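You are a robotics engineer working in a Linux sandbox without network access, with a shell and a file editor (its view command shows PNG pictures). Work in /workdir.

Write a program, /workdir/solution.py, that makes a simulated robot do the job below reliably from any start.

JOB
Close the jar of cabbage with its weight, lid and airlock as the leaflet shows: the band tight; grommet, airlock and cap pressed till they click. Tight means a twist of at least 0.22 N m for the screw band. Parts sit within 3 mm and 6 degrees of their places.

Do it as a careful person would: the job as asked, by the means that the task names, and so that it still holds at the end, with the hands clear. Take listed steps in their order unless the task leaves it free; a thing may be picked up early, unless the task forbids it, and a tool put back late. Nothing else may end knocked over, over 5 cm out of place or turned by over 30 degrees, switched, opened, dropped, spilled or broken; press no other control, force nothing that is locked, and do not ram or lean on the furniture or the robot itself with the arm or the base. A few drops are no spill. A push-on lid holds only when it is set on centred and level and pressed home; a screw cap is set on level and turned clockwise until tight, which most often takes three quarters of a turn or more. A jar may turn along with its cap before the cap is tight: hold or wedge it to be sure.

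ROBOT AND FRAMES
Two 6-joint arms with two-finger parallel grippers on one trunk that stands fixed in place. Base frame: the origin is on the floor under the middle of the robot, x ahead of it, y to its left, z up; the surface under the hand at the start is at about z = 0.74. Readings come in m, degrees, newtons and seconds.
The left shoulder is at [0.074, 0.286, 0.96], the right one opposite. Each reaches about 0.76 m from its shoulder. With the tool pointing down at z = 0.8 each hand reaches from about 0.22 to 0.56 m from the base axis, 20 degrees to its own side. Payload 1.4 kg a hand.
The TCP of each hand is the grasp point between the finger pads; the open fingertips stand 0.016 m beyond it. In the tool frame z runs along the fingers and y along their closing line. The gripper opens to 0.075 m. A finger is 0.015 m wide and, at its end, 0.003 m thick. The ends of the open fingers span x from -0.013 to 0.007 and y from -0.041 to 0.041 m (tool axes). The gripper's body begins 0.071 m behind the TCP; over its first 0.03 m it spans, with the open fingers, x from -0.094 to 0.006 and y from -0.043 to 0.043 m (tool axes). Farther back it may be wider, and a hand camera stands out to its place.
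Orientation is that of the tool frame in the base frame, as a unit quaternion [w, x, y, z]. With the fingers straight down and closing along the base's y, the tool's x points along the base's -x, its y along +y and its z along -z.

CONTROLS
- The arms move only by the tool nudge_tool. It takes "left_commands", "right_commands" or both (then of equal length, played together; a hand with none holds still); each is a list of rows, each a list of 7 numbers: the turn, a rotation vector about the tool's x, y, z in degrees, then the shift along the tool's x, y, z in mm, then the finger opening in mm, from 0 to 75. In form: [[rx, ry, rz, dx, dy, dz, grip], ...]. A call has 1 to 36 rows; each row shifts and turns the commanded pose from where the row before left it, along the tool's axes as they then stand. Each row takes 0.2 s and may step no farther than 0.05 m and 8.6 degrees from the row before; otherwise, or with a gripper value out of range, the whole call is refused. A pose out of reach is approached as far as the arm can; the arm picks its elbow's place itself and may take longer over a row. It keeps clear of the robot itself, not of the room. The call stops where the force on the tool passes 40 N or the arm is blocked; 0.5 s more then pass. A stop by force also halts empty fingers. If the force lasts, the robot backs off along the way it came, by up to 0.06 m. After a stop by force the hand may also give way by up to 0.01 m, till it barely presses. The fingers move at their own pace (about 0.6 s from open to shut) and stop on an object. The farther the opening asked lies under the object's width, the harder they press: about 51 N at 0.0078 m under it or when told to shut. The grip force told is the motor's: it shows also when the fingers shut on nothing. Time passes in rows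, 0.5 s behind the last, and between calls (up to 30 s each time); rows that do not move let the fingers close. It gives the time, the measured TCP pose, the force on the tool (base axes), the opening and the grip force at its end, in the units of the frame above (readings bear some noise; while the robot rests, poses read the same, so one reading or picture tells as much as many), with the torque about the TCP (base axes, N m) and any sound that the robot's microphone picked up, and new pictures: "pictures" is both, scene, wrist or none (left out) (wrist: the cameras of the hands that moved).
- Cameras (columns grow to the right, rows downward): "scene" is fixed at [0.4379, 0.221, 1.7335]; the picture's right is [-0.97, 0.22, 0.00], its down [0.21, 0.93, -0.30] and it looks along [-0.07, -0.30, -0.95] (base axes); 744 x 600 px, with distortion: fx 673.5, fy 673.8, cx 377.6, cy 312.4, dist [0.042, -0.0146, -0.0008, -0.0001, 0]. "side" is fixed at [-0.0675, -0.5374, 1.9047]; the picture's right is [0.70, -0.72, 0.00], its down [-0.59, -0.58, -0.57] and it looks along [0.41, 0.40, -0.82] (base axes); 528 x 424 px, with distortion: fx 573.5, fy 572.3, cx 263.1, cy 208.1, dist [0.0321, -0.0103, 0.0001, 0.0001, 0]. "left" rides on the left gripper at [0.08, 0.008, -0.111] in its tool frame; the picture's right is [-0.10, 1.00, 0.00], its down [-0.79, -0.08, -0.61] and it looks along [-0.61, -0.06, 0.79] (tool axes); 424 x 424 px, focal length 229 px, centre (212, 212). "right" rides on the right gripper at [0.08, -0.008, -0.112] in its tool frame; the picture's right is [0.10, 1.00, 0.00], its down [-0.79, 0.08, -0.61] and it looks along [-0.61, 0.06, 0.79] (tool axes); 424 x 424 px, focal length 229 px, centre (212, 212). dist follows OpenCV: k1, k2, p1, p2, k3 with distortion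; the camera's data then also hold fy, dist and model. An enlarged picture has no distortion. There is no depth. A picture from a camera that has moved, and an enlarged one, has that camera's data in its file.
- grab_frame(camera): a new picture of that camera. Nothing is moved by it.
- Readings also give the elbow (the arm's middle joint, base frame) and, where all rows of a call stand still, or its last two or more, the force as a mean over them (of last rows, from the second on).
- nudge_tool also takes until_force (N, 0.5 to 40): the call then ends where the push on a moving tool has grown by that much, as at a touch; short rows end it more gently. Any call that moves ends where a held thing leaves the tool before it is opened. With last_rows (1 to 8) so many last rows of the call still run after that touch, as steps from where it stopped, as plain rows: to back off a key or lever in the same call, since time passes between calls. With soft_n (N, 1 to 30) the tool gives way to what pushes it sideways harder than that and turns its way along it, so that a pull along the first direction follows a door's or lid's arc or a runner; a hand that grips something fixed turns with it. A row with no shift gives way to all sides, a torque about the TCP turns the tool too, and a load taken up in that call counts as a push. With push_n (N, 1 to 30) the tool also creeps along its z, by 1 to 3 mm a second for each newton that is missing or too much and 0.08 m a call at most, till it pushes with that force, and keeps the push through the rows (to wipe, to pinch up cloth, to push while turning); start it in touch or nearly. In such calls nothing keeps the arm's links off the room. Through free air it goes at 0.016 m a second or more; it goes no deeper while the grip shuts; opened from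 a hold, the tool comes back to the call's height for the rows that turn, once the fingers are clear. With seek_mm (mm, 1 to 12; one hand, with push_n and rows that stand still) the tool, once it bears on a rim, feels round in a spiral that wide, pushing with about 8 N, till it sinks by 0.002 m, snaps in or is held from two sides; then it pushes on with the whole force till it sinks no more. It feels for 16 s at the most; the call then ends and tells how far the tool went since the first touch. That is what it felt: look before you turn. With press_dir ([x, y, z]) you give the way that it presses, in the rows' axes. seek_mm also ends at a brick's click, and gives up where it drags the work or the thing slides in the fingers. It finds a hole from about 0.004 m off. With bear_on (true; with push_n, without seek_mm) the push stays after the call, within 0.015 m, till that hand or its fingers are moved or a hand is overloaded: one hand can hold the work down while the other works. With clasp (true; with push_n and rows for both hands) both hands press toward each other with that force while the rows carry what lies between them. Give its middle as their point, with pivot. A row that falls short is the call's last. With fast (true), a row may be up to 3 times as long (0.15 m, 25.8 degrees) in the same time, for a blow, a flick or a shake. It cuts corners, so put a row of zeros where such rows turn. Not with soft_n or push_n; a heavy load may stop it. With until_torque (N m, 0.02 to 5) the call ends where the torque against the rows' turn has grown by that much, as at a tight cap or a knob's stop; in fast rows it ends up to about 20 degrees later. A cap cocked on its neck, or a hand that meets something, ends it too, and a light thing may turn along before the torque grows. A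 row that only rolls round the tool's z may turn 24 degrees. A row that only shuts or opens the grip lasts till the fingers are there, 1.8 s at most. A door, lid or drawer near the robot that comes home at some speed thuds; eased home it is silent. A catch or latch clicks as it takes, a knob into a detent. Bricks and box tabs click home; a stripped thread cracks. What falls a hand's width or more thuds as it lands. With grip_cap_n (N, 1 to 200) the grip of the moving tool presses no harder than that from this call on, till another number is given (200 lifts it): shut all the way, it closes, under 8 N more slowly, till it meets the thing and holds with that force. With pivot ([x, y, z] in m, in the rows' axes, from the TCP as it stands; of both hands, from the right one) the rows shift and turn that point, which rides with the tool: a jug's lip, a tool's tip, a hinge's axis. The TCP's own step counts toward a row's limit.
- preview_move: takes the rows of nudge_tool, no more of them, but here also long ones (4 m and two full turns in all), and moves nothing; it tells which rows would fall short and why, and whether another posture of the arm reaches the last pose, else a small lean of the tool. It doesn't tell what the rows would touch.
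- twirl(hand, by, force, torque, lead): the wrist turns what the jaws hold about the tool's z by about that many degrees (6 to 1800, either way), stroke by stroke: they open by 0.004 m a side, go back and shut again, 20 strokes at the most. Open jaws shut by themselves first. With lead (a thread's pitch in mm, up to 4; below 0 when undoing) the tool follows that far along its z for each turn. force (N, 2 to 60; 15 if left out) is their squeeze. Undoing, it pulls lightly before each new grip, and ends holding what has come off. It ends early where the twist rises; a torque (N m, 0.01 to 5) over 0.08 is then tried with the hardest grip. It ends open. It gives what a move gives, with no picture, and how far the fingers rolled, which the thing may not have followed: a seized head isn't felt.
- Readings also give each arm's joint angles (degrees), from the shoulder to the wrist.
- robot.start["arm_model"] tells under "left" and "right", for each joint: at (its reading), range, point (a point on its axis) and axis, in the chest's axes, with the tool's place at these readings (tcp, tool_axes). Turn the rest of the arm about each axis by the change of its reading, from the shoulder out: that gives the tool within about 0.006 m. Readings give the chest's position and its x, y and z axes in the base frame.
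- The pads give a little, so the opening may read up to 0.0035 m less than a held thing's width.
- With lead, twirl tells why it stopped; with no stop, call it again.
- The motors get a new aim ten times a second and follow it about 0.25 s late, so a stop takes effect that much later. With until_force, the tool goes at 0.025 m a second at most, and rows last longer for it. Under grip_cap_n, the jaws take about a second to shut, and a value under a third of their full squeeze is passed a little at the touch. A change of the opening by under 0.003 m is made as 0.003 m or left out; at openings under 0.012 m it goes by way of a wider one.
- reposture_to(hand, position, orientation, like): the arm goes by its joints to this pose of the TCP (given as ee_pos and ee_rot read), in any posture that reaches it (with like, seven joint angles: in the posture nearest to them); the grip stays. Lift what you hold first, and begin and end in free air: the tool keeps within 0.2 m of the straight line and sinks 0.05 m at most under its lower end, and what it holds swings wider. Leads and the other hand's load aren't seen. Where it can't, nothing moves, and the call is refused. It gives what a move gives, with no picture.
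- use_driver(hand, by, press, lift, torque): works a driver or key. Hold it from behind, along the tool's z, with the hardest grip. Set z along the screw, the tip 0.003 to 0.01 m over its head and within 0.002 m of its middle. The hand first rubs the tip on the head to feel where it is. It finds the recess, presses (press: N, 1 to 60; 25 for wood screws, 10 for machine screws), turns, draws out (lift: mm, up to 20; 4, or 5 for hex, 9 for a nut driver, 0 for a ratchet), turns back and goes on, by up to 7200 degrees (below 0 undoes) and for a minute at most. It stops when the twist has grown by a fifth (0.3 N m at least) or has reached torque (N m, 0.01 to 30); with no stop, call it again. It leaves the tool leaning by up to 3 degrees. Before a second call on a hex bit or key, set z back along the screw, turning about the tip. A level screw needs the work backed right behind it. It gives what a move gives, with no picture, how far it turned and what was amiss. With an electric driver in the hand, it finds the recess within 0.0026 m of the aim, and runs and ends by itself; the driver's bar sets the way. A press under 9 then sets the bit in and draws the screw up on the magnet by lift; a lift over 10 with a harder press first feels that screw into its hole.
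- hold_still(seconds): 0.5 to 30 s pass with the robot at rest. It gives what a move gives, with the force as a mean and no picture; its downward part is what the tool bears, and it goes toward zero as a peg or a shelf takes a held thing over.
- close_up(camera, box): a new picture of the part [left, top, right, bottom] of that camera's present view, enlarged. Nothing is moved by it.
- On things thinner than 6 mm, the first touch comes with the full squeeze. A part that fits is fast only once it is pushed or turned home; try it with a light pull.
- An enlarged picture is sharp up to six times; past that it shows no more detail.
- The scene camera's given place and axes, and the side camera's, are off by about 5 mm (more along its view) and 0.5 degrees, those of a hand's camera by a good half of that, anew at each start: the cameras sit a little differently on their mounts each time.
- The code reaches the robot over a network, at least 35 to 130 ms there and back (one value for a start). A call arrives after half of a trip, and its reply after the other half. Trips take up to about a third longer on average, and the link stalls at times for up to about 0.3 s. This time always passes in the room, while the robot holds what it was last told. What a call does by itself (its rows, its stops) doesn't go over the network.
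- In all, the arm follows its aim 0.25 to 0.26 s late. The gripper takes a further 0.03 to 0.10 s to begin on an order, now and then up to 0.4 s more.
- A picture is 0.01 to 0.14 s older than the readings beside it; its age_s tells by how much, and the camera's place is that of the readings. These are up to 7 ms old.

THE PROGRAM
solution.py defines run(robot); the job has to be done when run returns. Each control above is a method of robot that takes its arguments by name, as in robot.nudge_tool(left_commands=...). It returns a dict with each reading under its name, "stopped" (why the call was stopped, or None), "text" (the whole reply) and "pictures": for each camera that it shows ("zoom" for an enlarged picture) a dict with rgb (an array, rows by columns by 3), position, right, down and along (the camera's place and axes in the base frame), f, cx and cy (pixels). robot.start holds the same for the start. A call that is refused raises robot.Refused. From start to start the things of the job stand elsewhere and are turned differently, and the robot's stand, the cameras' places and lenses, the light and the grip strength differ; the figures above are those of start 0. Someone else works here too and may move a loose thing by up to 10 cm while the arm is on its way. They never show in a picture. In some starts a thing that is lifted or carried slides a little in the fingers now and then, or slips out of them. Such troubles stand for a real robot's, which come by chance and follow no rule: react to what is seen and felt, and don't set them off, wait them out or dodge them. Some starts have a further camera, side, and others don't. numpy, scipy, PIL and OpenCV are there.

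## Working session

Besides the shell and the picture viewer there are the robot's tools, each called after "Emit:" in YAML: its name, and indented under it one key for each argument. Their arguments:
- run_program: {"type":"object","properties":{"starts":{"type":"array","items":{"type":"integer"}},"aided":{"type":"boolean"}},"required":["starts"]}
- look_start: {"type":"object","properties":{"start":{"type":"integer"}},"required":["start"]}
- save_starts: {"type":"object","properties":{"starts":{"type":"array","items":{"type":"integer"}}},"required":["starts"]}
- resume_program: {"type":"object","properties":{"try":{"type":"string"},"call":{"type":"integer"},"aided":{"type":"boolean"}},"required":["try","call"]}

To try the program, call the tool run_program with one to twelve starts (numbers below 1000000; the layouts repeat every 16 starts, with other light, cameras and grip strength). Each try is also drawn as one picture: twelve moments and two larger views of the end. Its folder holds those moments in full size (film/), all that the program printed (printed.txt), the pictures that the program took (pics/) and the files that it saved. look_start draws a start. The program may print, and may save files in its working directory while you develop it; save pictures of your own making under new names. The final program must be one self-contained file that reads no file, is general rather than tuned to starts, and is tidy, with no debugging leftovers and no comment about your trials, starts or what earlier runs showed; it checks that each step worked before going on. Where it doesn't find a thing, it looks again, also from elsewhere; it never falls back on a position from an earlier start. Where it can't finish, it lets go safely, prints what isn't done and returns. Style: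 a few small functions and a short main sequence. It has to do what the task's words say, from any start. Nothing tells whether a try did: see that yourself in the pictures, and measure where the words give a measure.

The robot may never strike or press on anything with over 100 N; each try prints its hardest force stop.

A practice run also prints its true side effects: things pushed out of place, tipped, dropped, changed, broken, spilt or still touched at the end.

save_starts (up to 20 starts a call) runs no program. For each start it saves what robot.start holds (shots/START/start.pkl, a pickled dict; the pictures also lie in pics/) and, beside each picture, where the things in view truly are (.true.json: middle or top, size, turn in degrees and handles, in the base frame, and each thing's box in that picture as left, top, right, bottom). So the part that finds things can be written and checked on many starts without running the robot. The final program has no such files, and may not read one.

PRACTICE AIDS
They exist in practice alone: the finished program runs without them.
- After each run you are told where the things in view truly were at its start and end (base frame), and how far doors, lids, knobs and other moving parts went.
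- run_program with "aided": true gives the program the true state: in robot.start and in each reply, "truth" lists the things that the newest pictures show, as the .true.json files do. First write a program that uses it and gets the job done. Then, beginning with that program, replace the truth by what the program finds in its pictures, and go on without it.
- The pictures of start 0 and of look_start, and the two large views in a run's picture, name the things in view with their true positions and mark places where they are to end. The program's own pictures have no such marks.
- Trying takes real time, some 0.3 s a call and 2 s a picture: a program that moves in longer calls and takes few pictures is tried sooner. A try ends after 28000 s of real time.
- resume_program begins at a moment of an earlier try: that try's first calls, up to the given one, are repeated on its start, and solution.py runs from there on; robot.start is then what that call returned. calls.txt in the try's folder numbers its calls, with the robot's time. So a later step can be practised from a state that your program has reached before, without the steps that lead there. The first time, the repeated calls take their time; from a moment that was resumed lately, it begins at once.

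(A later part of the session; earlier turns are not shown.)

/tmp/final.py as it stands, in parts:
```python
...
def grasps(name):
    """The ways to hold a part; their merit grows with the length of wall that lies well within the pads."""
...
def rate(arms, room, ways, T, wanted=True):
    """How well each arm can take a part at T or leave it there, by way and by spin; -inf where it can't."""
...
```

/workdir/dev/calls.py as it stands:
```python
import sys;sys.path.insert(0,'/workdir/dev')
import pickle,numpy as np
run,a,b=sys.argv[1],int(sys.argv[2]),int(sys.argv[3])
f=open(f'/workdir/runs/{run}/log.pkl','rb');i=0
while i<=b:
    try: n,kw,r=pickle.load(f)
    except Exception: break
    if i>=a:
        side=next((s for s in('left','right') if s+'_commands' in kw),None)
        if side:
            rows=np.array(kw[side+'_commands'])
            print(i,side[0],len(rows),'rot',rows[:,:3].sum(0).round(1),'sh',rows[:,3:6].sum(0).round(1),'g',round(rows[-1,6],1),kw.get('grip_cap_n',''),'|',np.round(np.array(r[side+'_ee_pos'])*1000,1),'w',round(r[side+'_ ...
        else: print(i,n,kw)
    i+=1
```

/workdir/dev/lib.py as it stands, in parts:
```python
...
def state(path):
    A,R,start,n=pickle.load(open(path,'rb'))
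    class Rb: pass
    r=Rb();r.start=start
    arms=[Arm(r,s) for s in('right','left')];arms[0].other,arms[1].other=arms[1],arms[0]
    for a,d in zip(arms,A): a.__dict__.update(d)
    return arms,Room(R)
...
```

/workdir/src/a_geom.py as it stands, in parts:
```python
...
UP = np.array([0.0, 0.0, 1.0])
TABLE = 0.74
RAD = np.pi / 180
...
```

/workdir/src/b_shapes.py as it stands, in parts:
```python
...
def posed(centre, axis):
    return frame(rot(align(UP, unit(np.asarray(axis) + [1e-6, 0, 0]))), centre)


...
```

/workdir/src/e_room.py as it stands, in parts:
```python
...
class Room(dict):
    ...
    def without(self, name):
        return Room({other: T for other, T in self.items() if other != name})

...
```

```bash
cd /workdir; sed -n '/===== grommet/,$p' runs/056_start151/out.txt | cut -c1-190 | head -n 70
```

```text
===== grommet 444 cpu 86
  [447] jar 0.61 [-1.22 -0.18] [0.402, 0.017, 0.821] -67.0 0
  [452] recognise grommet 2 sh 0.84 ev 4.5 riv 0.9 t180 [ 0.27 -0.12]
  [452] located grommet [-130.6 -133.9   -0.4] t180 TRUE [-131. -133.   -0.] t180
  [452] plan right lean 144 w 14.0 [  0.99   9.43 -13.69] value -0.75 (array([0.38, 0.22, 0.77]), array([0.71, 0.71, 0.  ]))
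  [455] aim grommet 0.81 [-131.  -133.4    1.6] t180 TRUE [-131. -133.   -0.] t180
  [463] took grommet width 12.9 10.7
  [464] STOPPED: stopped in row 6 (right hand): the held thing left the tool; the commanded pose is now the measured one 
grommet: the right arm was stopped: stopped in row 6 (right hand): the held thing left the tool; the commanded pose is now the measured one
  [468] jar 0.59 [-0.02  0.  ] [0.402, 0.017, 0.821] -67.0 0
  [472] register left 0.58 [-1.3 -0.   0.2] elbow 126
  [473] register right 0.55 [-0.9  0.4 -0.7] elbow 130
  [473]   measure grommet [0.61, 0.54] moved [ 1.6  1.2 -9.1 -0.8 -2.3] at [  0.6   2.  160.7] t2 TRUE [ -6. -63.  -0.] t180
grommet: the grommet is not seen on the jar
  [479] recognise grommet 1 sh 0.78 ev 2.2 riv 0.9 t180 [ 0.4  -0.05]
  [484] recognise grommet 2 sh 0.89 ev 4.4 riv 0.7 t180 [ 0.4  -0.05]
  [484] located grommet [ -5.6 -63.5   0.1] t180 TRUE [ -6. -63.  -0.] t180
  [484] NO PLAN
  [484] pressing right lean 52 most 10
  [487] aim grommet 0.92 [ -5.  -61.6   0.9] t180 TRUE [ -6. -63.  -0.] t180
  [502] STOPPED: stopped in row 1 (right hand): the force on the tool passed its limit at 46 N (the readings are from after the stop); the commanded pose is now the measured one 
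  [508] jar 0.6 [-0.01 -0.01] [0.402, 0.017, 0.821] -67.0 0
  [513] recognise grommet 2 sh 0.29 ev 0.3 riv 0.2 t62 [ 0.36 -0.03]
  [516] recognise grommet 1 sh 0.77 ev 2.2 riv 1.0 t180 [ 0.4  -0.05]
  [521] recognise grommet 2 sh 0.91 ev 4.5 riv 0.7 t180 [ 0.4  -0.05]
  [521] located grommet [ -5.6 -63.5   0.1] t180 TRUE [ -6. -63.  -0.] t180
  [521] NO PLAN
  [521] pressing right lean 52 most 10
  [524] aim grommet 0.9 [ -4.5 -61.4   1.2] t180 TRUE [ -6. -63.  -0.] t180
  [530] STOPPED: stopped in row 2 (right hand): the force on the tool passed its limit at 40 N (the readings are from after the stop); the commanded pose is now the measured one 
  [536] jar 0.6 [-0.01  0.  ] [0.402, 0.017, 0.821] -67.0 0
  [541] recognise grommet 2 sh 0.45 ev 0.2 riv 0.1 t149 [ 0.39 -0.03]
  [545] recognise grommet 1 sh 0.78 ev 2.2 riv 0.9 t180 [ 0.4  -0.05]
  [550] recognise grommet 2 sh 0.90 ev 4.4 riv 0.7 t180 [ 0.4  -0.05]
  [550] located grommet [ -5.6 -63.5   0.2] t180 TRUE [ -6. -63.  -0.] t180
  [550] NO PLAN
  [550] pressing right lean 52 most 10
  [553] aim grommet 0.89 [ -4.2 -61.3   1.2] t180 TRUE [ -6. -63.  -0.] t180
  [563] STOPPED: stopped in row 2 (right hand): the force on the tool passed its limit at 40 N (the readings are from after the stop); the commanded pose is now the measured one 
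  [569] jar 0.6 [0.01 0.  ] [0.402, 0.017, 0.821] -67.0 0
  [575] recognise grommet 2 sh 0.41 ev 0.2 riv 0.1 t145 [ 0.37 -0.03]
  [578] recognise grommet 1 sh 0.77 ev 2.2 riv 0.9 t180 [ 0.4  -0.05]
  [583] recognise grommet 2 sh 0.89 ev 4.4 riv 0.6 t180 [ 0.4  -0.05]
  [583] located grommet [ -5.6 -63.6  -0.1] t180 TRUE [ -6. -63.  -0.] t180
  [583] NO PLAN
  [583] pressing right lean 52 most 10
  [586] aim grommet 0.9 [ -5.3 -63.1   1.8] t180 TRUE [ -6. -63.  -0.] t180
  [601] STOPPED: stopped in row 1 (right hand): the force on the tool passed its limit at 44 N (the readings are from after the stop); the commanded pose is now the measured one 
  [607] jar 0.6 [0.   0.01] [0.402, 0.017, 0.821] -67.0 0
  [613] recognise grommet 2 sh 0.78 ev 2.9 riv -0.1 t90 [ 0.38 -0.04]
  [613] located grommet [-20.4 -57.    2.3] t90 TRUE [-21. -57.   2.] t90
  [613] NO PLAN
  [613] pressing left lean 55 most 10
  [618] aim grommet 0.72 [-18.9 -53.2   6.5] t90 TRUE [-21. -57.   2.] t90
grommet: the left arm has no clear way
grommet: the left arm has no clear way
grommet: the left arm has no clear way
grommet: the left arm has no clear way
grommet: the left arm has no clear way
grommet: the left arm has no clear way
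grommet: the left arm has no clear way
grommet: the left arm has no clear way
grommet: the left arm has no clear way
grommet: the left arm has no clear way
grommet: the left arm has no clear way
grommet: the left arm has no clear way
  [666] jar 0.61 [0.12 0.46] [0.402, 0.017, 0.821] -67.0 0
  [672] recognise grommet 2 sh 0.42 ev 0.3 riv 0.2 t31 [ 0.37 -0.03]
  [677] recognise grommet 1 sh 0.81 ev 1.9 riv 0.2 t63 [ 0.37 -0.04]
  [682] recognise grommet 2 sh 0.79 ev 2.3 riv -0.2 t63 [ 0.38 -0.04]
```

View /workdir/runs/056_start151/film.png

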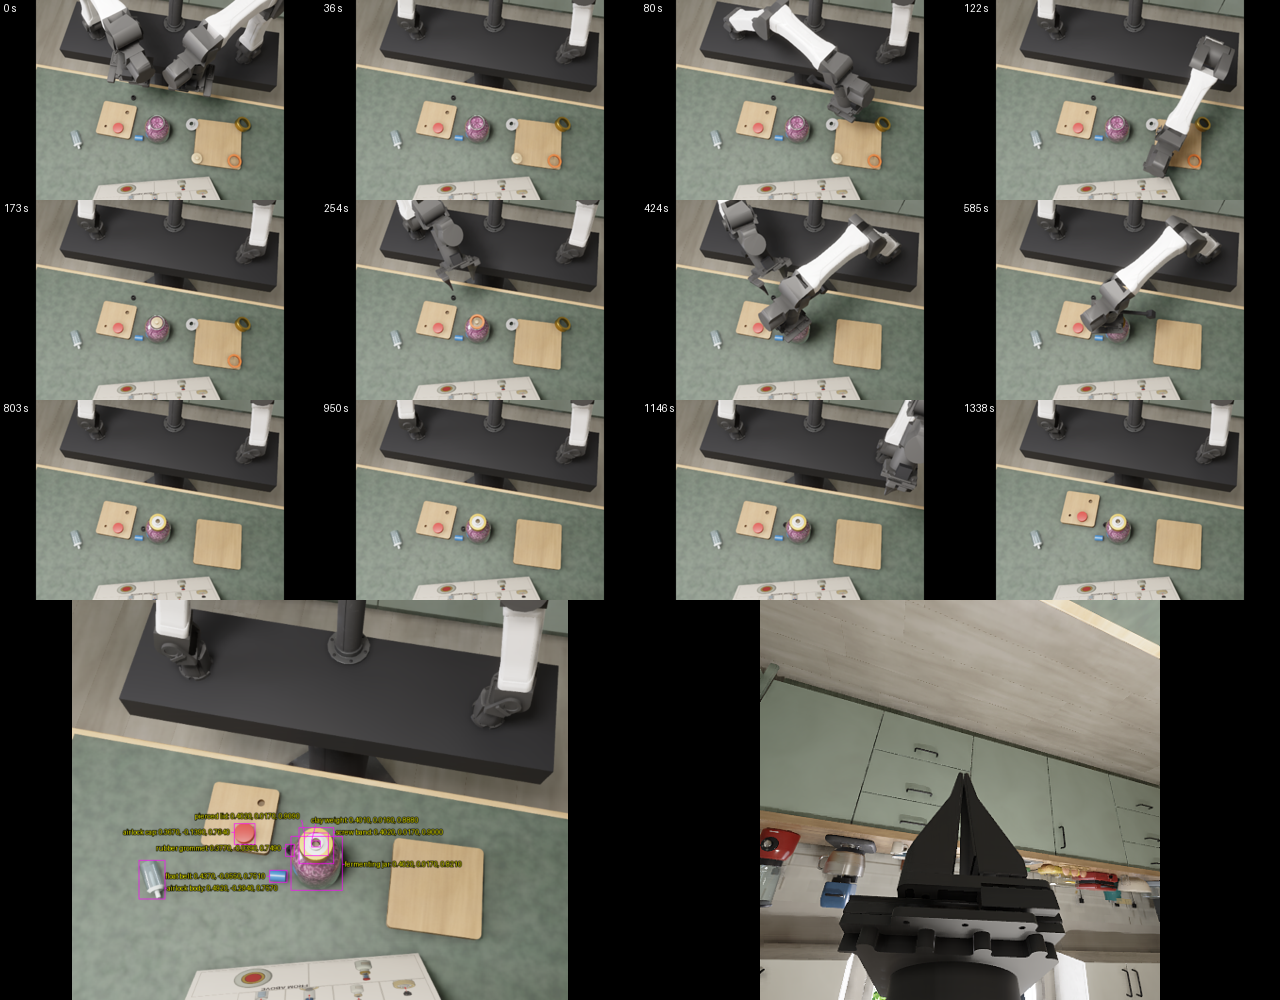

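```bash
cd /workdir; sed -n '36,$p' src/g_plan.py; python3 dev/calls.py 056_start151 484 503 | cut -c1-220; awk '$1>484' runs/056_start151/bear.txt | cut -c1-170 | head -n 40; sed -n '/\[682\]/,$p' runs/056_start151/out.txt | cut -c1-150
```

```text
    return shifted(T, -distance * T[..., :3, 2])


def spun(G):
    """Tool poses in a part's frame, spun about its axis."""
    return frame(rot(np.outer(np.arange(0, 360, 12) * RAD, UP))) @ G[..., None, :, :]


@cache
def grasps(name):
    """The ways to hold a part; their merit grows with the length of wall that lies well within the pads."""
    shape, ways = SHAPES[name], []
    for wall in WALLS[name]:
        opening = min(wall.width + (10 if wall.width < 15 else 14), 75) * MM
        line = np.arange(wall.low + 0.25, wall.high, 0.5)[:, None] * UP * MM - UP * shape.height / 2
        hands = [(d, hand_balls(opening)) for d in (0, 0.01, 0.02)] + [(0.05, hand_balls(0))]
        for lean, height, depth in product(np.arange(-144, 145, 6) * RAD, np.linspace(0.1, 0.9, 3 + len(line) // 40), (2, 4, 7, 12)):
            R = leaning(0.0, lean)
            G = frame(R, line[int(height * len(line))] + R @ [-np.clip(6 * lean, -2, 3), wall.offset, depth - 16] * MM)
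            x, _, z = carry(np.linalg.inv(G), line).T / MM
            cover = 0.5 * np.clip(np.min([7.5 - x, 0.55 * (16 - z), 0.7 * (x - Fingers.section(z)[0]) + 1.5], 0), 0, 4).sum()
            if cover > 2.5 and all((shape.gap(carry(backed(G, d), hand[:, :3])) - hand[:, 3]).min() > MM for d, hand in hands):
                awkward = np.interp(abs(lean / RAD - 15), [0, 45, 150], [0, 0.7, 1.2]) + wall.drawback
                ways.append((G, wall.width * MM, opening, 0.5 * np.log(min(cover, 60) / 20) - awkward))
    G, width, opening, merit = map(np.array, zip(*ways))
    return Grasps(spun(G), width, opening, merit - merit.max())


def rate(arms, room, ways, T, wanted=True):
    """How well each arm can take a part at T or leave it there, by way and by spin; -inf where it can't."""
    poses, values = T @ ways.poses, np.full((len(arms), *ways.poses.shape[:2]), -np.inf)
    for width, opening in set(zip(ways.width, ways.opening)):
        wide, shut = hand_balls(opening), hand_balls(width)
        lowest = (poses[..., 2, :] @ np.c_[wide[:, :3], np.ones(len(wide))].T - wide[:, 3]).min(-1)
        tried = np.nonzero(((ways.width == width) & wanted)[:, None] & (lowest > TABLE) & (poses[..., 2, 2] < 0.2))
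        tool = poses[tried]
        stops = np.array([tool, backed(tool, 0.025), backed(tool, 0.06), shifted(tool, 0.04 * UP)])
        postures = np.array([arm.solve(stops) for arm in arms])
        free = np.array([arm.leeway(q).min(0) for arm, q in zip(arms, postures)])
        gap = np.where(free.max(0) > 2 * RAD, 3 * MM, 0)
        for stop, hand in zip([*stops, tool, tool], [wide[::5], wide[::2], wide[::2], shut[::2], shut[:40], wide]):
            alive = gap > 0.5 * MM
            gap[alive] = np.minimum(gap[alive], (room.gap(carry(stop[alive], hand[:, :3])) - hand[:, 3]).min(-1))
        for arm, q, spare in zip(arms, postures, free):
            alive = (gap > 0.5 * MM) & (spare > 2 * RAD)
            spare[alive] = np.minimum(spare[alive], 4 * arm.elbow_room(room, q[0, alive]))
        strain = [0.5 * q[:, 4] ** 2 + 0.15 * q[:, 5] ** 2 + arm.misgiving(q) for arm, q in zip(arms, postures[:, 0])]
        values[:, tried[0], tried[1]] = np.where((gap > 0.5 * MM) & (free > 2 * RAD),
                                                 0.3 * gap / MM + 3 * np.minimum(free, 0.15) - strain, -np.inf)
    return values


def rate_seat(arms, room, ways, name):
    """As rate, for the grasps with which the hand's camera has a good view of the seat."""
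    lean = np.arctan2(-ways.poses[:, 0, 2, 0], -ways.poses[:, 0, 2, 2]) / RAD
    values = rate(arms, room, ways, seat_pose(room, name, SEATS[name].release), lean > -14)
    return values - np.interp(lean, [-12, 0, 64, 100], [0.5, 0, 0, 0.7])[:, None]


def free_spots(room):
    """Places with room around them: the best on the table to either side, and the best on the lid board."""
    P = np.array([(x, y, 0) for x in np.arange(0.32, 0.53, 0.02) for y in np.arange(-0.4, 0.41, 0.02)])
    P[:, 2] = room.level(P)
    P = P[(room.level(P[:, None] + 0.04 * heading(np.arange(8) * np.pi / 4)) == P[:, 2:]).all(1)]
    free = np.min([SHAPES[name].gap(carry(np.linalg.inv(T), P + 0.02 * UP)) * (0.6 if name in ('jar', 'leaflet') else 1)
                   for name, T in room.items() if name != 'lid board'], 0)
    score = np.minimum(free, 0.08) - 0.15 * np.abs(P[:, 0] - 0.39) - 0.08 * np.abs(np.abs(P[:, 1]) - 0.15)
    raised, left = P[:, 2] > TABLE, P[:, 1] > room['jar'][1, 3]
    zones = [zone & (free > 0.03) for zone in (raised, ~raised & left, ~raised & ~left)]
    return [P[zone][score[zone].argmax()] for zone in zones if zone.any()]


def rests(room, name, tilts=None, drop=0.0):
    """Poses in which a part can be let go: those in which it stays, or with given tilts and this far over the ground."""
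    tilts = tilts or [tilt for tilt in (0, 90) if tilt in RESTS[name] and (name, tilt) != ('body', 0)]
    axes = [np.sin(tilt * RAD) * heading(az) + np.cos(tilt * RAD) * UP for tilt in tilts
            for az in np.arange(8 if tilt else 1) * np.pi / 4]
    poses = [posed(spot, axis) for spot in free_spots(room) for axis in axes]
    return [shifted(T, UP * (drop + T[2, 3] - carry(T, SHAPES[name].hull)[:, 2].min())) for T in poses]


def best_move(arms, ways, here, there, place=None):
    value = here.max(2) + there.max(2) + ways.merit
    a, w = np.unravel_index(value.argmax(), value.shape)
    return Move(value[a, w], arms[a], ways.width[w], ways.opening[w], ways.poses[w, here[a, w].argmax()], place)


def plan(arms, room, name):
    """The first move of the best way to take a part to its seat, with up to two rests on the way; None if there is none.

    A flat part that lies upside down is let go steeply tilted, so that it tips over."""
    ways, others = grasps(name), room.without(name)
    here, seat = rate(arms, others, ways, room[name]), rate_seat(arms, others, ways, name)
    move = best_move(arms, ways, here, seat)
    if move.value < FAIR and here.max() > -np.inf:
        places = rests(others, name)
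        tables = [rate(arms, others, ways, T) for T in places]
        worth = [best_move(arms, ways, table, seat).value for table in tables]
        for table, T, value in zip(tables, places, worth):
            onward = max(min(best_move(arms, ways, table, further).value, v) for further, v in zip(tables, worth))
            first = best_move(arms, ways, here, table, T)
            value = min(first.value + 0.5, max(value, onward - 0.7)) + 0.1 * first.value - 0.7 - norm((T - room[name])[:2, 3])
            move = max(move, first._replace(value=value), key=lambda m: m.value)
    for tilt, drop in ((45, 0.002), (60, 0.015), (70, 0.03)):
        if move.value == -np.inf and room[name][2, 2] < np.cos(tilt * RAD):
            moves = [best_move(arms, ways, here, rate(arms, others, ways, T), T) for T in rests(others, name, [tilt], drop)]
            move = max([move, *moves], key=lambda m: m.value)
    return move if move.value > -np.inf else None


484 close_up {'camera': 'right', 'box': [158, 95, 253, 189]}
485 r 8 rot [  9.7 -14.9  10.3] sh [-31.9  -4.9  15.2] g 0.0  | [389.  -54.1 824.7] w 42.2 0.0 [0.7, 0.0, 0.5]  
486 close_up {'camera': 'right', 'box': [0, 0, 424, 424]}
487 close_up {'camera': 'right', 'box': [166, 22, 286, 142]}
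488 r 6 rot [ 0. -0. -0.] sh [34.5 -2.  29.1] g 0.0  | [388.  -50.8 778.4] w 0.7 0.1 [-0.1, 0.0, -0.8]  
489 r 1 rot [-0.1  0.7 -0. ] sh [3.2 0.9 0.7] g 0.0  | [386.  -51.7 776.1] w 0.7 0.1 [0.0, 0.1, 0.1]  
490 r 1 rot [-0.1 -0.  -0.1] sh [0.1 0.3 1. ] g 0.0  | [385.6 -51.9 775.1] w 0.7 0.1 [-1.4, -0.9, 0.2]  
491 r 1 rot [ 0.1 -0.2  0.1] sh [-0.9  0.2  0.8] g 0.0  | [386.1 -51.2 774.2] w 0.7 0.1 [0.8, 0.0, 1.1]  
492 r 1 rot [ 0.  -0.2  0.2] sh [-1.   0.1 -0.2] g 0.0  | [386.6 -51.  774.5] w 0.7 0.1 [0.2, -0.6, 0.7]  
493 r 1 rot [ 0.  -0.2  0.2] sh [-0.5  0.3 -0.4] g 0.0  | [387.5 -49.9 775.5] w 0.7 0.1 [-0.9, -1.1, 0.8]  
494 r 1 rot [0.  0.3 0. ] sh [ 1.2  0.  -0.9] g 0.0  | [387.6 -50.1 775.5] w 0.7 0.0 [-1.0, 0.0, 0.0]  
495 r 1 rot [-0.   0.7  0.1] sh [4.5 0.1 0. ] g 0.0  | [386.5 -50.9 773.7] w 0.7 0.1 [0.4, 0.5, 0.0]  
496 r 1 rot [-0.   0.7  0.1] sh [5.2 0.1 0.7] g 0.0  | [385.1 -51.2 771.2] w 0.7 0.0 [0.7, -0.2, -0.4]  
497 r 2 rot [-0.   4.   1.1] sh [22.   5.3 -3. ] g 0.0  | [379.8 -49.6 768. ] w 0.7 0.2 [0.4, -1.7, 3.4]  
498 r 1 rot [ 0.  -0.2 -0.2] sh [2.5 2.9 2. ] g 0.0  | [371.2 -51.5 758.6] w 0.7 0.0 [0.4, 0.1, 0.5]  
499 r 1 rot [ 0.1 -0.6 -0.2] sh [4.1 2.1 8.4] g 0.0  | [367.8 -53.2 753.5] w 0.7 0.1 [-7.4, -8.2, 15.0]  
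500 r 1 rot [ 0.  -0.5 -0.2] sh [0.9 4.1 6.4] g 0.0  | [367.8 -52.  753. ] w 0.7 0.1 [-12.2, -12.3, 22.9]  
501 r 1 rot [-0.2 -0.2 -0.2] sh [-1.2  6.1  2.6] g 0.0  | [367.3 -50.9 752.7] w 0.7 0.0 [-16.0, -17.4, 29.3]  
502 r 1 rot [-0.4 -0.2 -0.1] sh [-0.8  7.4  2. ] g 0.0  | [368.9 -51.1 754. ] w 0.7 0.0 [0.7, -0.7, -0.2] stopped in row 1 (right hand): the force on the tool passed its limit  
503 r 3 rot [0.  4.4 0.7] sh [24.   2.1 -1.9] g 0.0  | [368.2 -51.3 753.3] w 0.7 0.0 [-0.6, -1.4, 4.2]  
495 draw_along 0.5 True [ 0.1 -0.   2.4  0.1  0.2 -0.2] [0.4, 0.5, 0.0] [0.03, -0.04, -0.01] 0.7 
496 draw_along 1.0 True [-1.3 -0.3 -0.1 -0.1  0.5 -0.2] [0.7, -0.2, -0.4] [0.0, -0.01, 0.02] 0.7 
497 draw_along 3.5 True [-1.8 -0.4 -3.2 -0.4  0.7 -0.3] [0.4, -1.7, 3.4] [0.01, -0.04, 0.03] 0.7 
498 draw_along 3.5 True [ -6.9  -4.3 -12.6  -1.3   2.    0. ] [0.4, 0.1, 0.5] [0.02, -0.06, 0.0] 0.7 
499 draw_along 3.5 True [ -6.9  -8.1 -17.7  -1.5   2.2  -0.2] [-7.4, -8.2, 15.0] [-0.1, 0.04, -0.02] 0.7 
500 draw_along 3.5 True [ -3.5  -8.9 -18.   -1.3   1.2  -1.1] [-12.2, -12.3, 22.9] [-0.11, 0.07, -0.02] 0.7 
501 draw_along 3.5 True [ -0.5  -9.9 -18.2  -1.9   0.9  -1.4] [-16.0, -17.4, 29.3] [-0.1, 0.08, 0.03] 0.7 
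502 draw_along 3.5 False [  4.5 -12.1 -16.8  -2.2   0.3  -2.2] [0.7, -0.7, -0.2] [0.01, -0.01, 0.01] 0.7 
503 draw_along 3 True [-0.7 -0.2 -0.7 -0.2  0.1 -0.2] [-0.6, -1.4, 4.2] [0.0, 0.02, 0.02] 0.7 
528 draw_along 0.5 True [-1.6 -1.3  0.5 -0.3  0.4 -0.2] [0.3, -0.1, 1.1] [0.02, 0.02, 0.0] 0.7 
529 draw_along 3.5 True [-11.6  -9.6 -15.6  -2.3   2.9  -0.4] [-0.4, 0.3, 0.5] [0.02, -0.02, 0.03] 0.7 
530 draw_along 3.5 False [ -8.8 -11.7 -17.5  -2.3   3.1  -0.2] [-0.1, 0.4, 0.3] [-0.01, 0.03, -0.01] 0.7 
531 draw_along 3 True [-0.1 -0.8 -0.6 -0.2 -0.  -0.4] [0.6, 0.5, 2.3] [0.05, -0.03, 0.03] 0.7 
561 draw_along 0.5 True [-2.  -1.3 -0.  -0.2  0.6 -0. ] [-0.3, -0.2, 0.0] [0.04, 0.0, 0.01] 0.7 
562 draw_along 3.5 True [-11.7  -9.6 -14.8  -2.2   3.5  -0.2] [0.2, 0.5, 1.7] [0.0, -0.02, -0.01] 0.7 
563 draw_along 3.5 False [ -9.2 -11.5 -17.   -2.1   3.2  -0.5] [-1.1, -0.9, 0.7] [-0.01, 0.01, 0.02] 0.7 
564 draw_along 3 True [-0.3 -1.  -0.6  0.   0.1 -0.1] [0.4, 0.9, 3.5] [-0.02, -0.04, -0.02] 0.7 
593 draw_along 0.5 True [-1.2 -1.   0.9 -0.4  0.3 -0.3] [-0.4, -0.4, 1.1] [0.01, -0.03, -0.02] 0.7 
594 draw_along 1.0 True [-1.4 -1.5 -2.  -0.4  0.3 -0.3] [-0.8, -0.1, 2.4] [0.0, 0.03, -0.01] 0.7 
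595 draw_along 3.5 True [ 1.2 -1.6 -1.9 -0.4  0.1 -0.6] [0.5, -1.0, 4.0] [-0.04, 0.01, -0.01] 0.7 
596 draw_along 3.5 True [ 3.8 -2.1 -1.3 -0.3 -0.5 -1. ] [0.7, -0.8, 5.1] [-0.01, 0.01, 0.02] 0.3 
597 draw_along 3.5 True [ 5.3 -2.  -1.  -0.6 -1.  -1.2] [-0.2, -0.8, 4.1] [-0.05, -0.01, 0.01] 0.7 
598 draw_along 3.5 True [ 6.6 -1.8 -0.2 -0.4 -1.6 -1.4] [2.3, -0.9, 5.0] [-0.05, -0.04, -0.03] 0.3 
599 draw_along 3.5 True [-15.3  -4.6 -12.1  -1.7   2.6   0.2] [0.8, 0.4, 0.1] [-0.01, -0.09, -0.04] 0.7 
600 draw_along 3.5 True [-14.4  -6.5 -15.6  -2.1   3.1   0.4] [-13.4, -12.6, 25.7] [-0.13, 0.08, -0.04] 0.7 
601 draw_along 3.5 False [-10.7  -8.5 -14.4  -1.9   2.9   0.3] [-0.4, -0.3, 0.8] [-0.04, 0.03, 0.01] 0.7 
602 draw_along 3 True [-0.5 -0.3 -0.8  0.1 -0.  -0.3] [-1.9, -1.0, 6.1] [-0.05, 0.01, 0.03] 0.7 
624 draw_along 0.5 True [ 0.9 -0.8  3.3  0.2 -0.1 -0.1] [-1.1, 0.8, -0.1] [-0.01, 0.03, -0.01] 0.0 
625 draw_along 1.0 True [ 1.  -0.5  2.2  0.1  0.1 -0.1] [-1.2, 1.3, 0.2] [0.0, -0.01, -0.02] 0.0 
626 draw_along 1.5 True [ 0.7 -0.2 -0.9  0.1  0.1 -0.1] [-0.8, 0.3, 0.1] [-0.02, -0.04, 0.01] 0.0 
627 draw_along 3.5 True [ 0.8  3.4 -5.1  1.   0.4 -0.1] [0.3, 1.4, 2.2] [0.03, -0.05, -0.03] 0.0 
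628 draw_along 3.5 True [ 4.1 -0.5 -6.4  0.7 -0.2 -0.4] [0.8, -1.0, 3.1] [0.05, 0.0, -0.02] 0.0 
629 draw_along 3.5 True [ 5.  -1.7 -7.1  0.  -1.1 -0. ] [0.7, -2.6, 3.7] [0.05, -0.01, 0.01] 0.0 
630 draw_along 3.5 True [ -5.8   3.5 -17.    0.5   1.5   0.4] [0.6, -0.2, 0.9] [0.02, -0.01, -0.04] 0.0 
631 draw_along 3.5 True [ -3.2   1.2 -20.6   0.8   1.1   0.2] [-0.4, -0.8, 3.6] [0.05, 0.01, 0.05] 0.0 
632 draw_along 3.5 True [  0.6  -0.6 -20.8   0.6   0.7  -0.1] [-0.9, -1.3, 6.5] [-0.13, 0.16, 0.17] 0.0 
633 draw_along 3.5 True [  3.   -3.  -20.4   0.2   0.2  -0.1] [-0.1, -1.9, 5.6] [-0.12, 0.27, -0.03] 0.0 
634 draw_along 3.5 True [  5.2  -3.8 -20.2  -0.9  -0.8   0.1] [1.2, -1.3, 5.2] [-0.37, 0.45, -0.18] 0.0 
635 draw_along 3.5 True [  7.2  -4.8 -20.3  -1.9  -1.6   0.9] [2.3, -1.3, 4.1] [-0.3, 0.34, -0.05] 0.0 
636 draw_along 3.5 True [  7.2  -4.7 -20.3  -2.5  -2.3   1.6] [3.4, -1.1, 5.3] [-0.45, 0.48, 0.13] 0.0 
  [682] recognise grommet 2 sh 0.79 ev 2.3 riv -0.2 t63 [ 0.38 -0.04]
  [682] located grommet [-24.2 -56.2   1.6] t63 TRUE [-25. -56.   0.] t63
  [682] NO PLAN
  [682] pressing right lean 50 most 10
  [685] aim grommet 0.82 [-24.2 -59.1   2.6] t63 TRUE [-25. -56.   0.] t63
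  [707] jar 0.61 [ 0.01 -0.01] [0.402, 0.017, 0.821] -67.0 0
  [709] recognise airlock board 1 sh 0.90 ev 1.7 riv 1.7 t0 [ 0.36 -0.17]
  [714] recognise grommet 2 sh 0.17 ev -0.5 riv -0.5 t90 [ 0.37 -0.03]
  [719] recognise grommet 1 sh 0.79 ev 1.9 riv 0.3 t63 [ 0.37 -0.04]
  [724] recognise grommet 2 sh 0.77 ev 2.2 riv -0.1 t63 [ 0.38 -0.04]
  [724] located grommet [-24.1 -56.1   1.8] t63 TRUE [-25. -56.   0.] t63
  [724] NO PLAN
  [724] pressing right lean 50 most 10
  [727] aim grommet 0.82 [-24.2 -59.1   2.5] t63 TRUE [-25. -56.   0.] t63
the grommet could not be put in place; not done: grommet, body, bell, cap
calls 755 cpu 469
```

```bash
cd /workdir; sed -n '110,$p' src/e_room.py | grep -n "def \|^class " ; grep -n "def leaning" -A8 src/a_geom.py; grep -n "def posed" -A6 src/*.py; grep -n "class Fingers" -A32 src/b_shapes.py; cat > dev/h1.py <<'E'
exec(open('/workdir/dev/lib.py').read())
arms,room=state('/workdir/runs/056_start151/state_grommet.pkl')
for k,T in room.items(): print(k,T[:3,3]*1000,T[:3,2])
name='grommet';room[name]=posed(np.array([0.3964,-0.0465,TABLE+.0085]),-UP)
ways=grasps(name);others=room.without(name)
def n(r): return [(np.isfinite(v).sum()) for v in rate(arms,r,ways,room[name])]
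print('all',n(others))
for k in others: print('without',k,n(others.without(k)))
lean=np.arctan2(-ways.poses[:,0,2,0],-ways.poses[:,0,2,2])/RAD
print(sorted(set(zip(ways.width*1000,lean.round()))))
E
python3 dev/h1.py | sed 's/np.float64//g; s/np.int64//g' | cut -c1-1500
```

```text
10:def end_evidence(view, T):
21:def polish(views, room, name, poses):
48:def recognise(views, room, name, spot):
70:class Camera:
73:    def __init__(self, robot, name):
77:    def place(self, told=None):
80:    def screens(self):
83:    def sees(self, point):
87:    def look(self, centre=None, radius=None):
98:    def look_at(self, room, name, margin):
80:def leaning(az, lean):
81-    """Tool axes with the fingers down, their tips swung by lean toward the heading az."""
82-    return rot(np.multiply.outer(az, UP)) @ rot(np.multiply.outer(lean, [0, -1, 0])) @ np.diag([-1.0, 1, -1])
83-
84-
85-# ---------------------------------------------------------------- arm kinematics
86-
87-SIDES = {'left': 1, 'right': -1}
88-LIMITS = np.radians([[-140, 140], [-88, 118], [25, 175], [-88, 88], [-88, 88], [-118, 118]])
src/b_shapes.py:3:def posed(centre, axis):
src/b_shapes.py-4-    return frame(rot(align(UP, unit(np.asarray(axis) + [1e-6, 0, 0]))), centre)
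src/b_shapes.py-5-
src/b_shapes.py-6-
src/b_shapes.py-7-def tube_gap(P, radius, low, high, bore=-1.0):
src/b_shapes.py-8-    """Signed distance of points from a cylinder or tube about the z axis."""
src/b_shapes.py-9-    r, h = norm(P[..., :2]), np.abs(P[..., 2] - (low + high) / 2) - (high - low) / 2
158:class Fingers:
159-    """The gripper's fingers in the tool frame, at a given opening."""
160-    size, step = 0.04, 1.5 * MM
161-
162-    def __init__(self, opening):
163-        self.half = opening / 2
164-
165-    def edges(self, eye):
166-        lines = [[(6.08, 0.3, 15.93), (6.08, 2.44, 15.93), (6.17, 7.52, -12.41), (6.47, 15.63, -32.31)],
167-                 [(-4.49, 0, 15.75), (-26.2, 0.46, -8.05)]]
168-        parts = [strokes((np.array(line) * MM + [0, self.half, 0]) * [1, s, 1], self.step)
169-                 for line in lines for s in (1, -1)]
170-        X, tangents = map(np.concatenate, zip(*parts))
171-        return X, tangents, np.ones(len(X))
172-
173-    @staticmethod
174-    def section(z):
175-        """How far back a finger reaches and how thick it is at z, all in mm."""
176-        return np.interp(z, [-56, -8, 16], [-105, -26, -4.5]), np.interp(z, [-56, -32, -12, 16], [25, 15.6, 7.5, 2.5])
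177-
178-    def contains(self, P, margin=0.7):
179-        x, y, z = P[..., 0] / MM, (np.abs(P[..., 1]) - self.half) / MM, P[..., 2] / MM
180-        back, thick = self.section(z)
181-        finger = (y > -margin) & (y < thick + margin) & (z < 16 + margin) & (x > back - margin)
182-        return (x < 6.2 + margin) & (z > -170) & (x > -106) & (finger | (z < -68) & (np.abs(P[..., 1]) < 0.045))
183-
184-
lid board [402.83 253.39 749.  ] [-0. -0.  1.]
airlock board [ 381.86 -163.85  749.  ] [-0.  0.  1.]
leaflet [681.58  57.97 872.33] [ 0. -0.  1.]
jar [404.04  13.62 821.25] [0. 0. 1.]
cap [ 417.73 -147.69  764.17] [-0. -0.  1.]
bell [438.82 -58.41 750.9 ] [-0.11  0.99  0.01]
body [ 494.62 -298.02  756.94] [-0.83 -0.56  0.  ]
grommet [ 272.21 -120.47  748.27] [-0. -0. -1.]
weight [402.72  13.05 889.33] [ 0.01 -0.    1.  ]
ring [403.76  13.99 902.01] [0.01 0.   1.  ]
lid [403.09  14.37 909.73] [-0. -0.  1.]
band [404.02  13.69 900.87] [0.01 0.   1.  ]
all [(0), (0)]
without lid board [(0), (0)]
without airlock board [(0), (0)]
without leaflet [(0), (0)]
without jar [(0), (5)]
without cap [(0), (0)]
without bell [(0), (0)]
without body [(0), (0)]
without weight [(0), (0)]
without ring [(0), (0)]
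without lid [(0), (0)]
without band [(0), (0)]
[((14.0), (-144.0)), ((14.0), (-138.0)), ((14.0), (-132.0)), ((14.0), (-126.0)), ((14.0), (-120.0)), ((14.0), (-114.0)), ((14.0), (-108.0)), ((14.0), (-102.0)), ((14.0), (-96.0)), ((14.0), (-90.0)), ((14.0), (-84.0)), ((14.0), (-78.0)), ((14.0), (-72.0)), ((14.0), (-66.0)), ((14.0), (-60.0)), ((14.0), (-54.0)), ((14.0), (-48.0)), ((14.0), (-42.0)), ((14.0), (-36.0)), ((14.0), (-30.0)), ((14.0), (-24.0)), ((14.0), (-18.0)), ((14.0), (36.0)), ((14.0), (42.0)), ((14.0), (48.0)), ((14.0), (54.0)), ((14.0), (60.0)), ((14.0), (66.0)), ((14.0), (72.0)), ((14.0), (78.0)), ((14.0), (84.0)), ((14.0), (90.0)), ((14.0), (96.0)), ((14.0), (102.0)), ((14.0), (108.0)), ((14.0), (114.0)), ((14.0), (120.0)), ((14.0), (126.0)), ((14.0), (132.0)), ((14.0), (138.0)), ((14.0), (144.0)), ((21.0), (-144.0)), ((21.0), (-138.0)), ((21.0), (-132.0)), ((21.0), (-126.0)), ((21.0), (-120.0)), ((21.0), (-114.0)), ((21.0), (-108.0)), ((21.0), (-102.0)), ((21.0), (-96.0)), ((21.0), (-90.0)), ((21.0), (-84.0)), ((21.0), (-78.0)), ((21.0), (-72.0)), ((21.0), (-66.0)), ((21.0), (-60.0)), ((21.0), (-54.0)), ((21.0), (-48.0)), ((21.0), (-42.0)), ((21.0), (-36.0)), ((21.0), (-30.0)), ((21.0), (-24.0)), ((21.0), (-18.0)), ((21.0), (-12.0)), ((21.0), (-6.0)), ((21.0), (-0.0)), ((21.0), (6.0)), ((21.0), (12.0)), ((21.0), (18.0)), ((21.0), (24.0)), ((21.0), (30.0)), ((21.0), (36.0)), ((21.0), (42.0)), ((21.0), (48.0)), ((21.0), (54.0)), ((21.0), (60.0)), ((21.0), (66.0)), ((21.0), (72.0)), ((21.0), (78.0)), ((21.0), 
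```

```bash
cd /workdir; python3 - <<'E'
import glob,re
for d in sorted(glob.glob('runs/0[345]*_start*')):
    try: L=open(d+'/out.txt').read().split('\n')
    except: continue
    for i,l in enumerate(L):
        if 'STOPPED' in l and 'left the tool' in l:
            before=[x for x in L[:i] if 'located' in x][-1:];prev=L[i-1].split(']',1)[-1].split()[:2]
            after=[x for x in L[i:] if 'located' in x or 'INSPECT' in x][:1];pl=[x for x in L[i:] if ' plan ' in x or 'NO PLAN' in x][:1]
            f=lambda x:re.sub(r'.*(located|INSPECT) (\w+).*TRUE',r'\2',x[0]) if x else ''
            print(d[5:],re.search(r'row \d+',l)[0],'after',prev,'|',f(before),'->',f(after),'|',pl[0].split(']',1)[1][:22] if pl else '', 'thud' if 'thud' in l else '')
E
grep -l "NO PLAN" runs/0[345]*/out.txt | tr '\n' ' '
```

```text
032_start64 row 11 after ['took', 'body'] | body [ -22. -355.  -20.] t90 -> body [ 138. -289.  -20.] t90 |  plan right lean 90 w  thud
032_start66 row 1 after ['aim', 'grommet'] | grommet [-159. -110.   -0.] t0 ->  |  
032_start69 row 11 after ['took', 'lid'] | lid [-51. 190.  18.] t0 ->  |  thud
032_start70 row 1 after ['aim', 'grommet'] | grommet [  32. -188.    0.] t63 ->  |  
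032_start71 row 1 after ['aim', 'grommet'] | grommet [-24. 204.  20.] t90 ->  |  
032_start77 row 1 after ['aim', 'grommet'] | grommet [ -71. -151.   10.] t0 ->  |  
032_start78 row 20 after ['took', 'grommet'] | grommet [  65. -230.   -0.] t180 -> grommet [-78. 294.   2.] t90 |  thud
033_start84 row 1 after ['aim', 'grommet'] | grommet [-166.  -70.    2.] t90 -> grommet [  0.   0. 170.] t0 |  plan right lean 72 w  
033_start84 row 5 after ['snap'] | grommet [-166.  -70.    2.] t90 -> grommet [  0.   0. 170.] t0 |  plan right lean 72 w  
033_start86 row 6 after ['took', 'lid'] | lid [-37. 110.   5.] t23 -> lid [-32. 116.   4.] t160 |  plan left lean -132 w thud
033_start86 row 28 after ['lid:', 'the'] | lid [-37. 109.   5.] t21 -> lid [-154.  459.    0.] t0 |  plan left lean 42 w 2 thud
033_start86 row 11 after ['lid:', 'the'] | lid [-154.  459.    0.] t0 -> lid [119. 181.   8.] t32 |  plan left lean 66 w 2 thud
033_start88 row 1 after ['aim', 'weight'] | weight [ 92. 193.  10.] t52 -> weight [ 90. 193.  10.] t50 |  plan right lean 60 w  
033_start88 row 13 after ['took', 'lid'] | lid [-82. 173.  18.] t0 -> lid [-384.  275. -740.] t0 |  plan left lean 36 w 6 thud
041_start102 row 8 after ['took', 'ring'] | ring [ 52. 309.  18.] t0 -> ring [ 45. 221.  18.] t0 |  plan right lean 48 w  
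041_start102 row 1 after ['aim', 'grommet'] | grommet [  37. -174.    0.] t63 -> grommet [  0.   0. 170.] t0 |  plan right lean -90 w 
041_start104 row 12 after ['jar', '0.56'] | ring [ 17. 249.  18.] t0 ->  |  thud
041_start109 row 1 after ['aim', 'grommet'] | grommet [ -73. -147.   10.] t0 -> grommet [  0.  -1. 170.] t0 |  plan right lean 90 w  
041_start110 row 2 after ['register', 'right'] | body [  16. -202.    4.] t0 -> body [ 115. -202.  -20.] t90 |  plan right lean 60 w  thud
041_start97 row 1 after ['took', 'grommet'] | grommet [-115. -125.    2.] t90 -> grommet [-52. 187.  20.] t90 |  plan left lean -96 w  
041_start97 row 30 after ['grommet:', 'the'] | grommet [-115. -125.    2.] t90 -> grommet [-52. 187.  20.] t90 |  plan left lean -96 w  
041_start97 row 5 after ['grommet:', 'the'] | grommet [-115. -125.    2.] t90 -> grommet [-52. 187.  20.] t90 |  plan left lean -96 w  
041_start98 row 15 after ['took', 'ring'] | ring [ 30. 307.  18.] t0 -> ring [120. 170.  -0.] t0 |  plan right lean 42 w  thud
047_start113 row 27 after ['took', 'ring'] | ring [ 53. 175.  18.] t0 -> ring [  4.   1. 160.] t11 |  plan right lean 24 w  
047_start113 row 1 after ['aim', 'grommet'] | grommet [-115. -126.    2.] t90 -> grommet [-183. -105.    2.] t90 |  plan right lean 60 w  
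047_start113 row 6 after ['aim', 'body'] | body [  67. -195.  -20.] t90 -> body [  76. -196.  -20.] t90 |  plan right lean 72 w  
047_start116 row 7 after ['took', 'cap'] | cap [-46. 227.  33.] t90 -> cap [-83. 122.  -0.] t180 |  plan left lean -132 w 
050_start125 row 1 after ['aim', 'grommet'] | grommet [ -72. -149.   10.] t0 -> grommet [  1.  -1. 170.] t0 |  plan right lean 102 w 
050_start126 row 2 after ['aim', 'grommet'] | grommet [  88. -200.   -0.] t180 -> grommet [  90. -188.   -0.] t180 |  plan right lean 144 w 
050_start126 row 1 after ['aim', 'grommet'] | grommet [  90. -188.   -0.] t180 -> grommet [-89. 225.  20.] t90 |  plan left lean 72 w 2 
050_start127 row 1 after ['aim', 'grommet'] | grommet [ -35. -322.   -0.] t0 -> grommet [  0.   0. 170.] t0 |  plan right lean 18 w  
056_start150 row 2 after ['took', 'body'] | body [-158.  -73.  -20.] t90 -> body [-148.  -95.  -20.] t90 |  plan right lean 84 w  
056_start151 row 6 after ['took', 'grommet'] | grommet [-131. -133.   -0.] t180 -> grommet [ -6. -63.  -0.] t180 |  NO PLAN 
056_start154 row 19 after ['jar', '0.82'] | body [   0. -295.  -20.] t90 -> body [-186. -358.  -20.] t90 |  plan right lean 60 w  thud
runs/033_start87/out.txt runs/033_start88/out.txt runs/033_start90/out.txt runs/041_start99/out.txt runs/047_start122/out.txt runs/050_start129/out.txt runs/056_start151/out.txt 
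```

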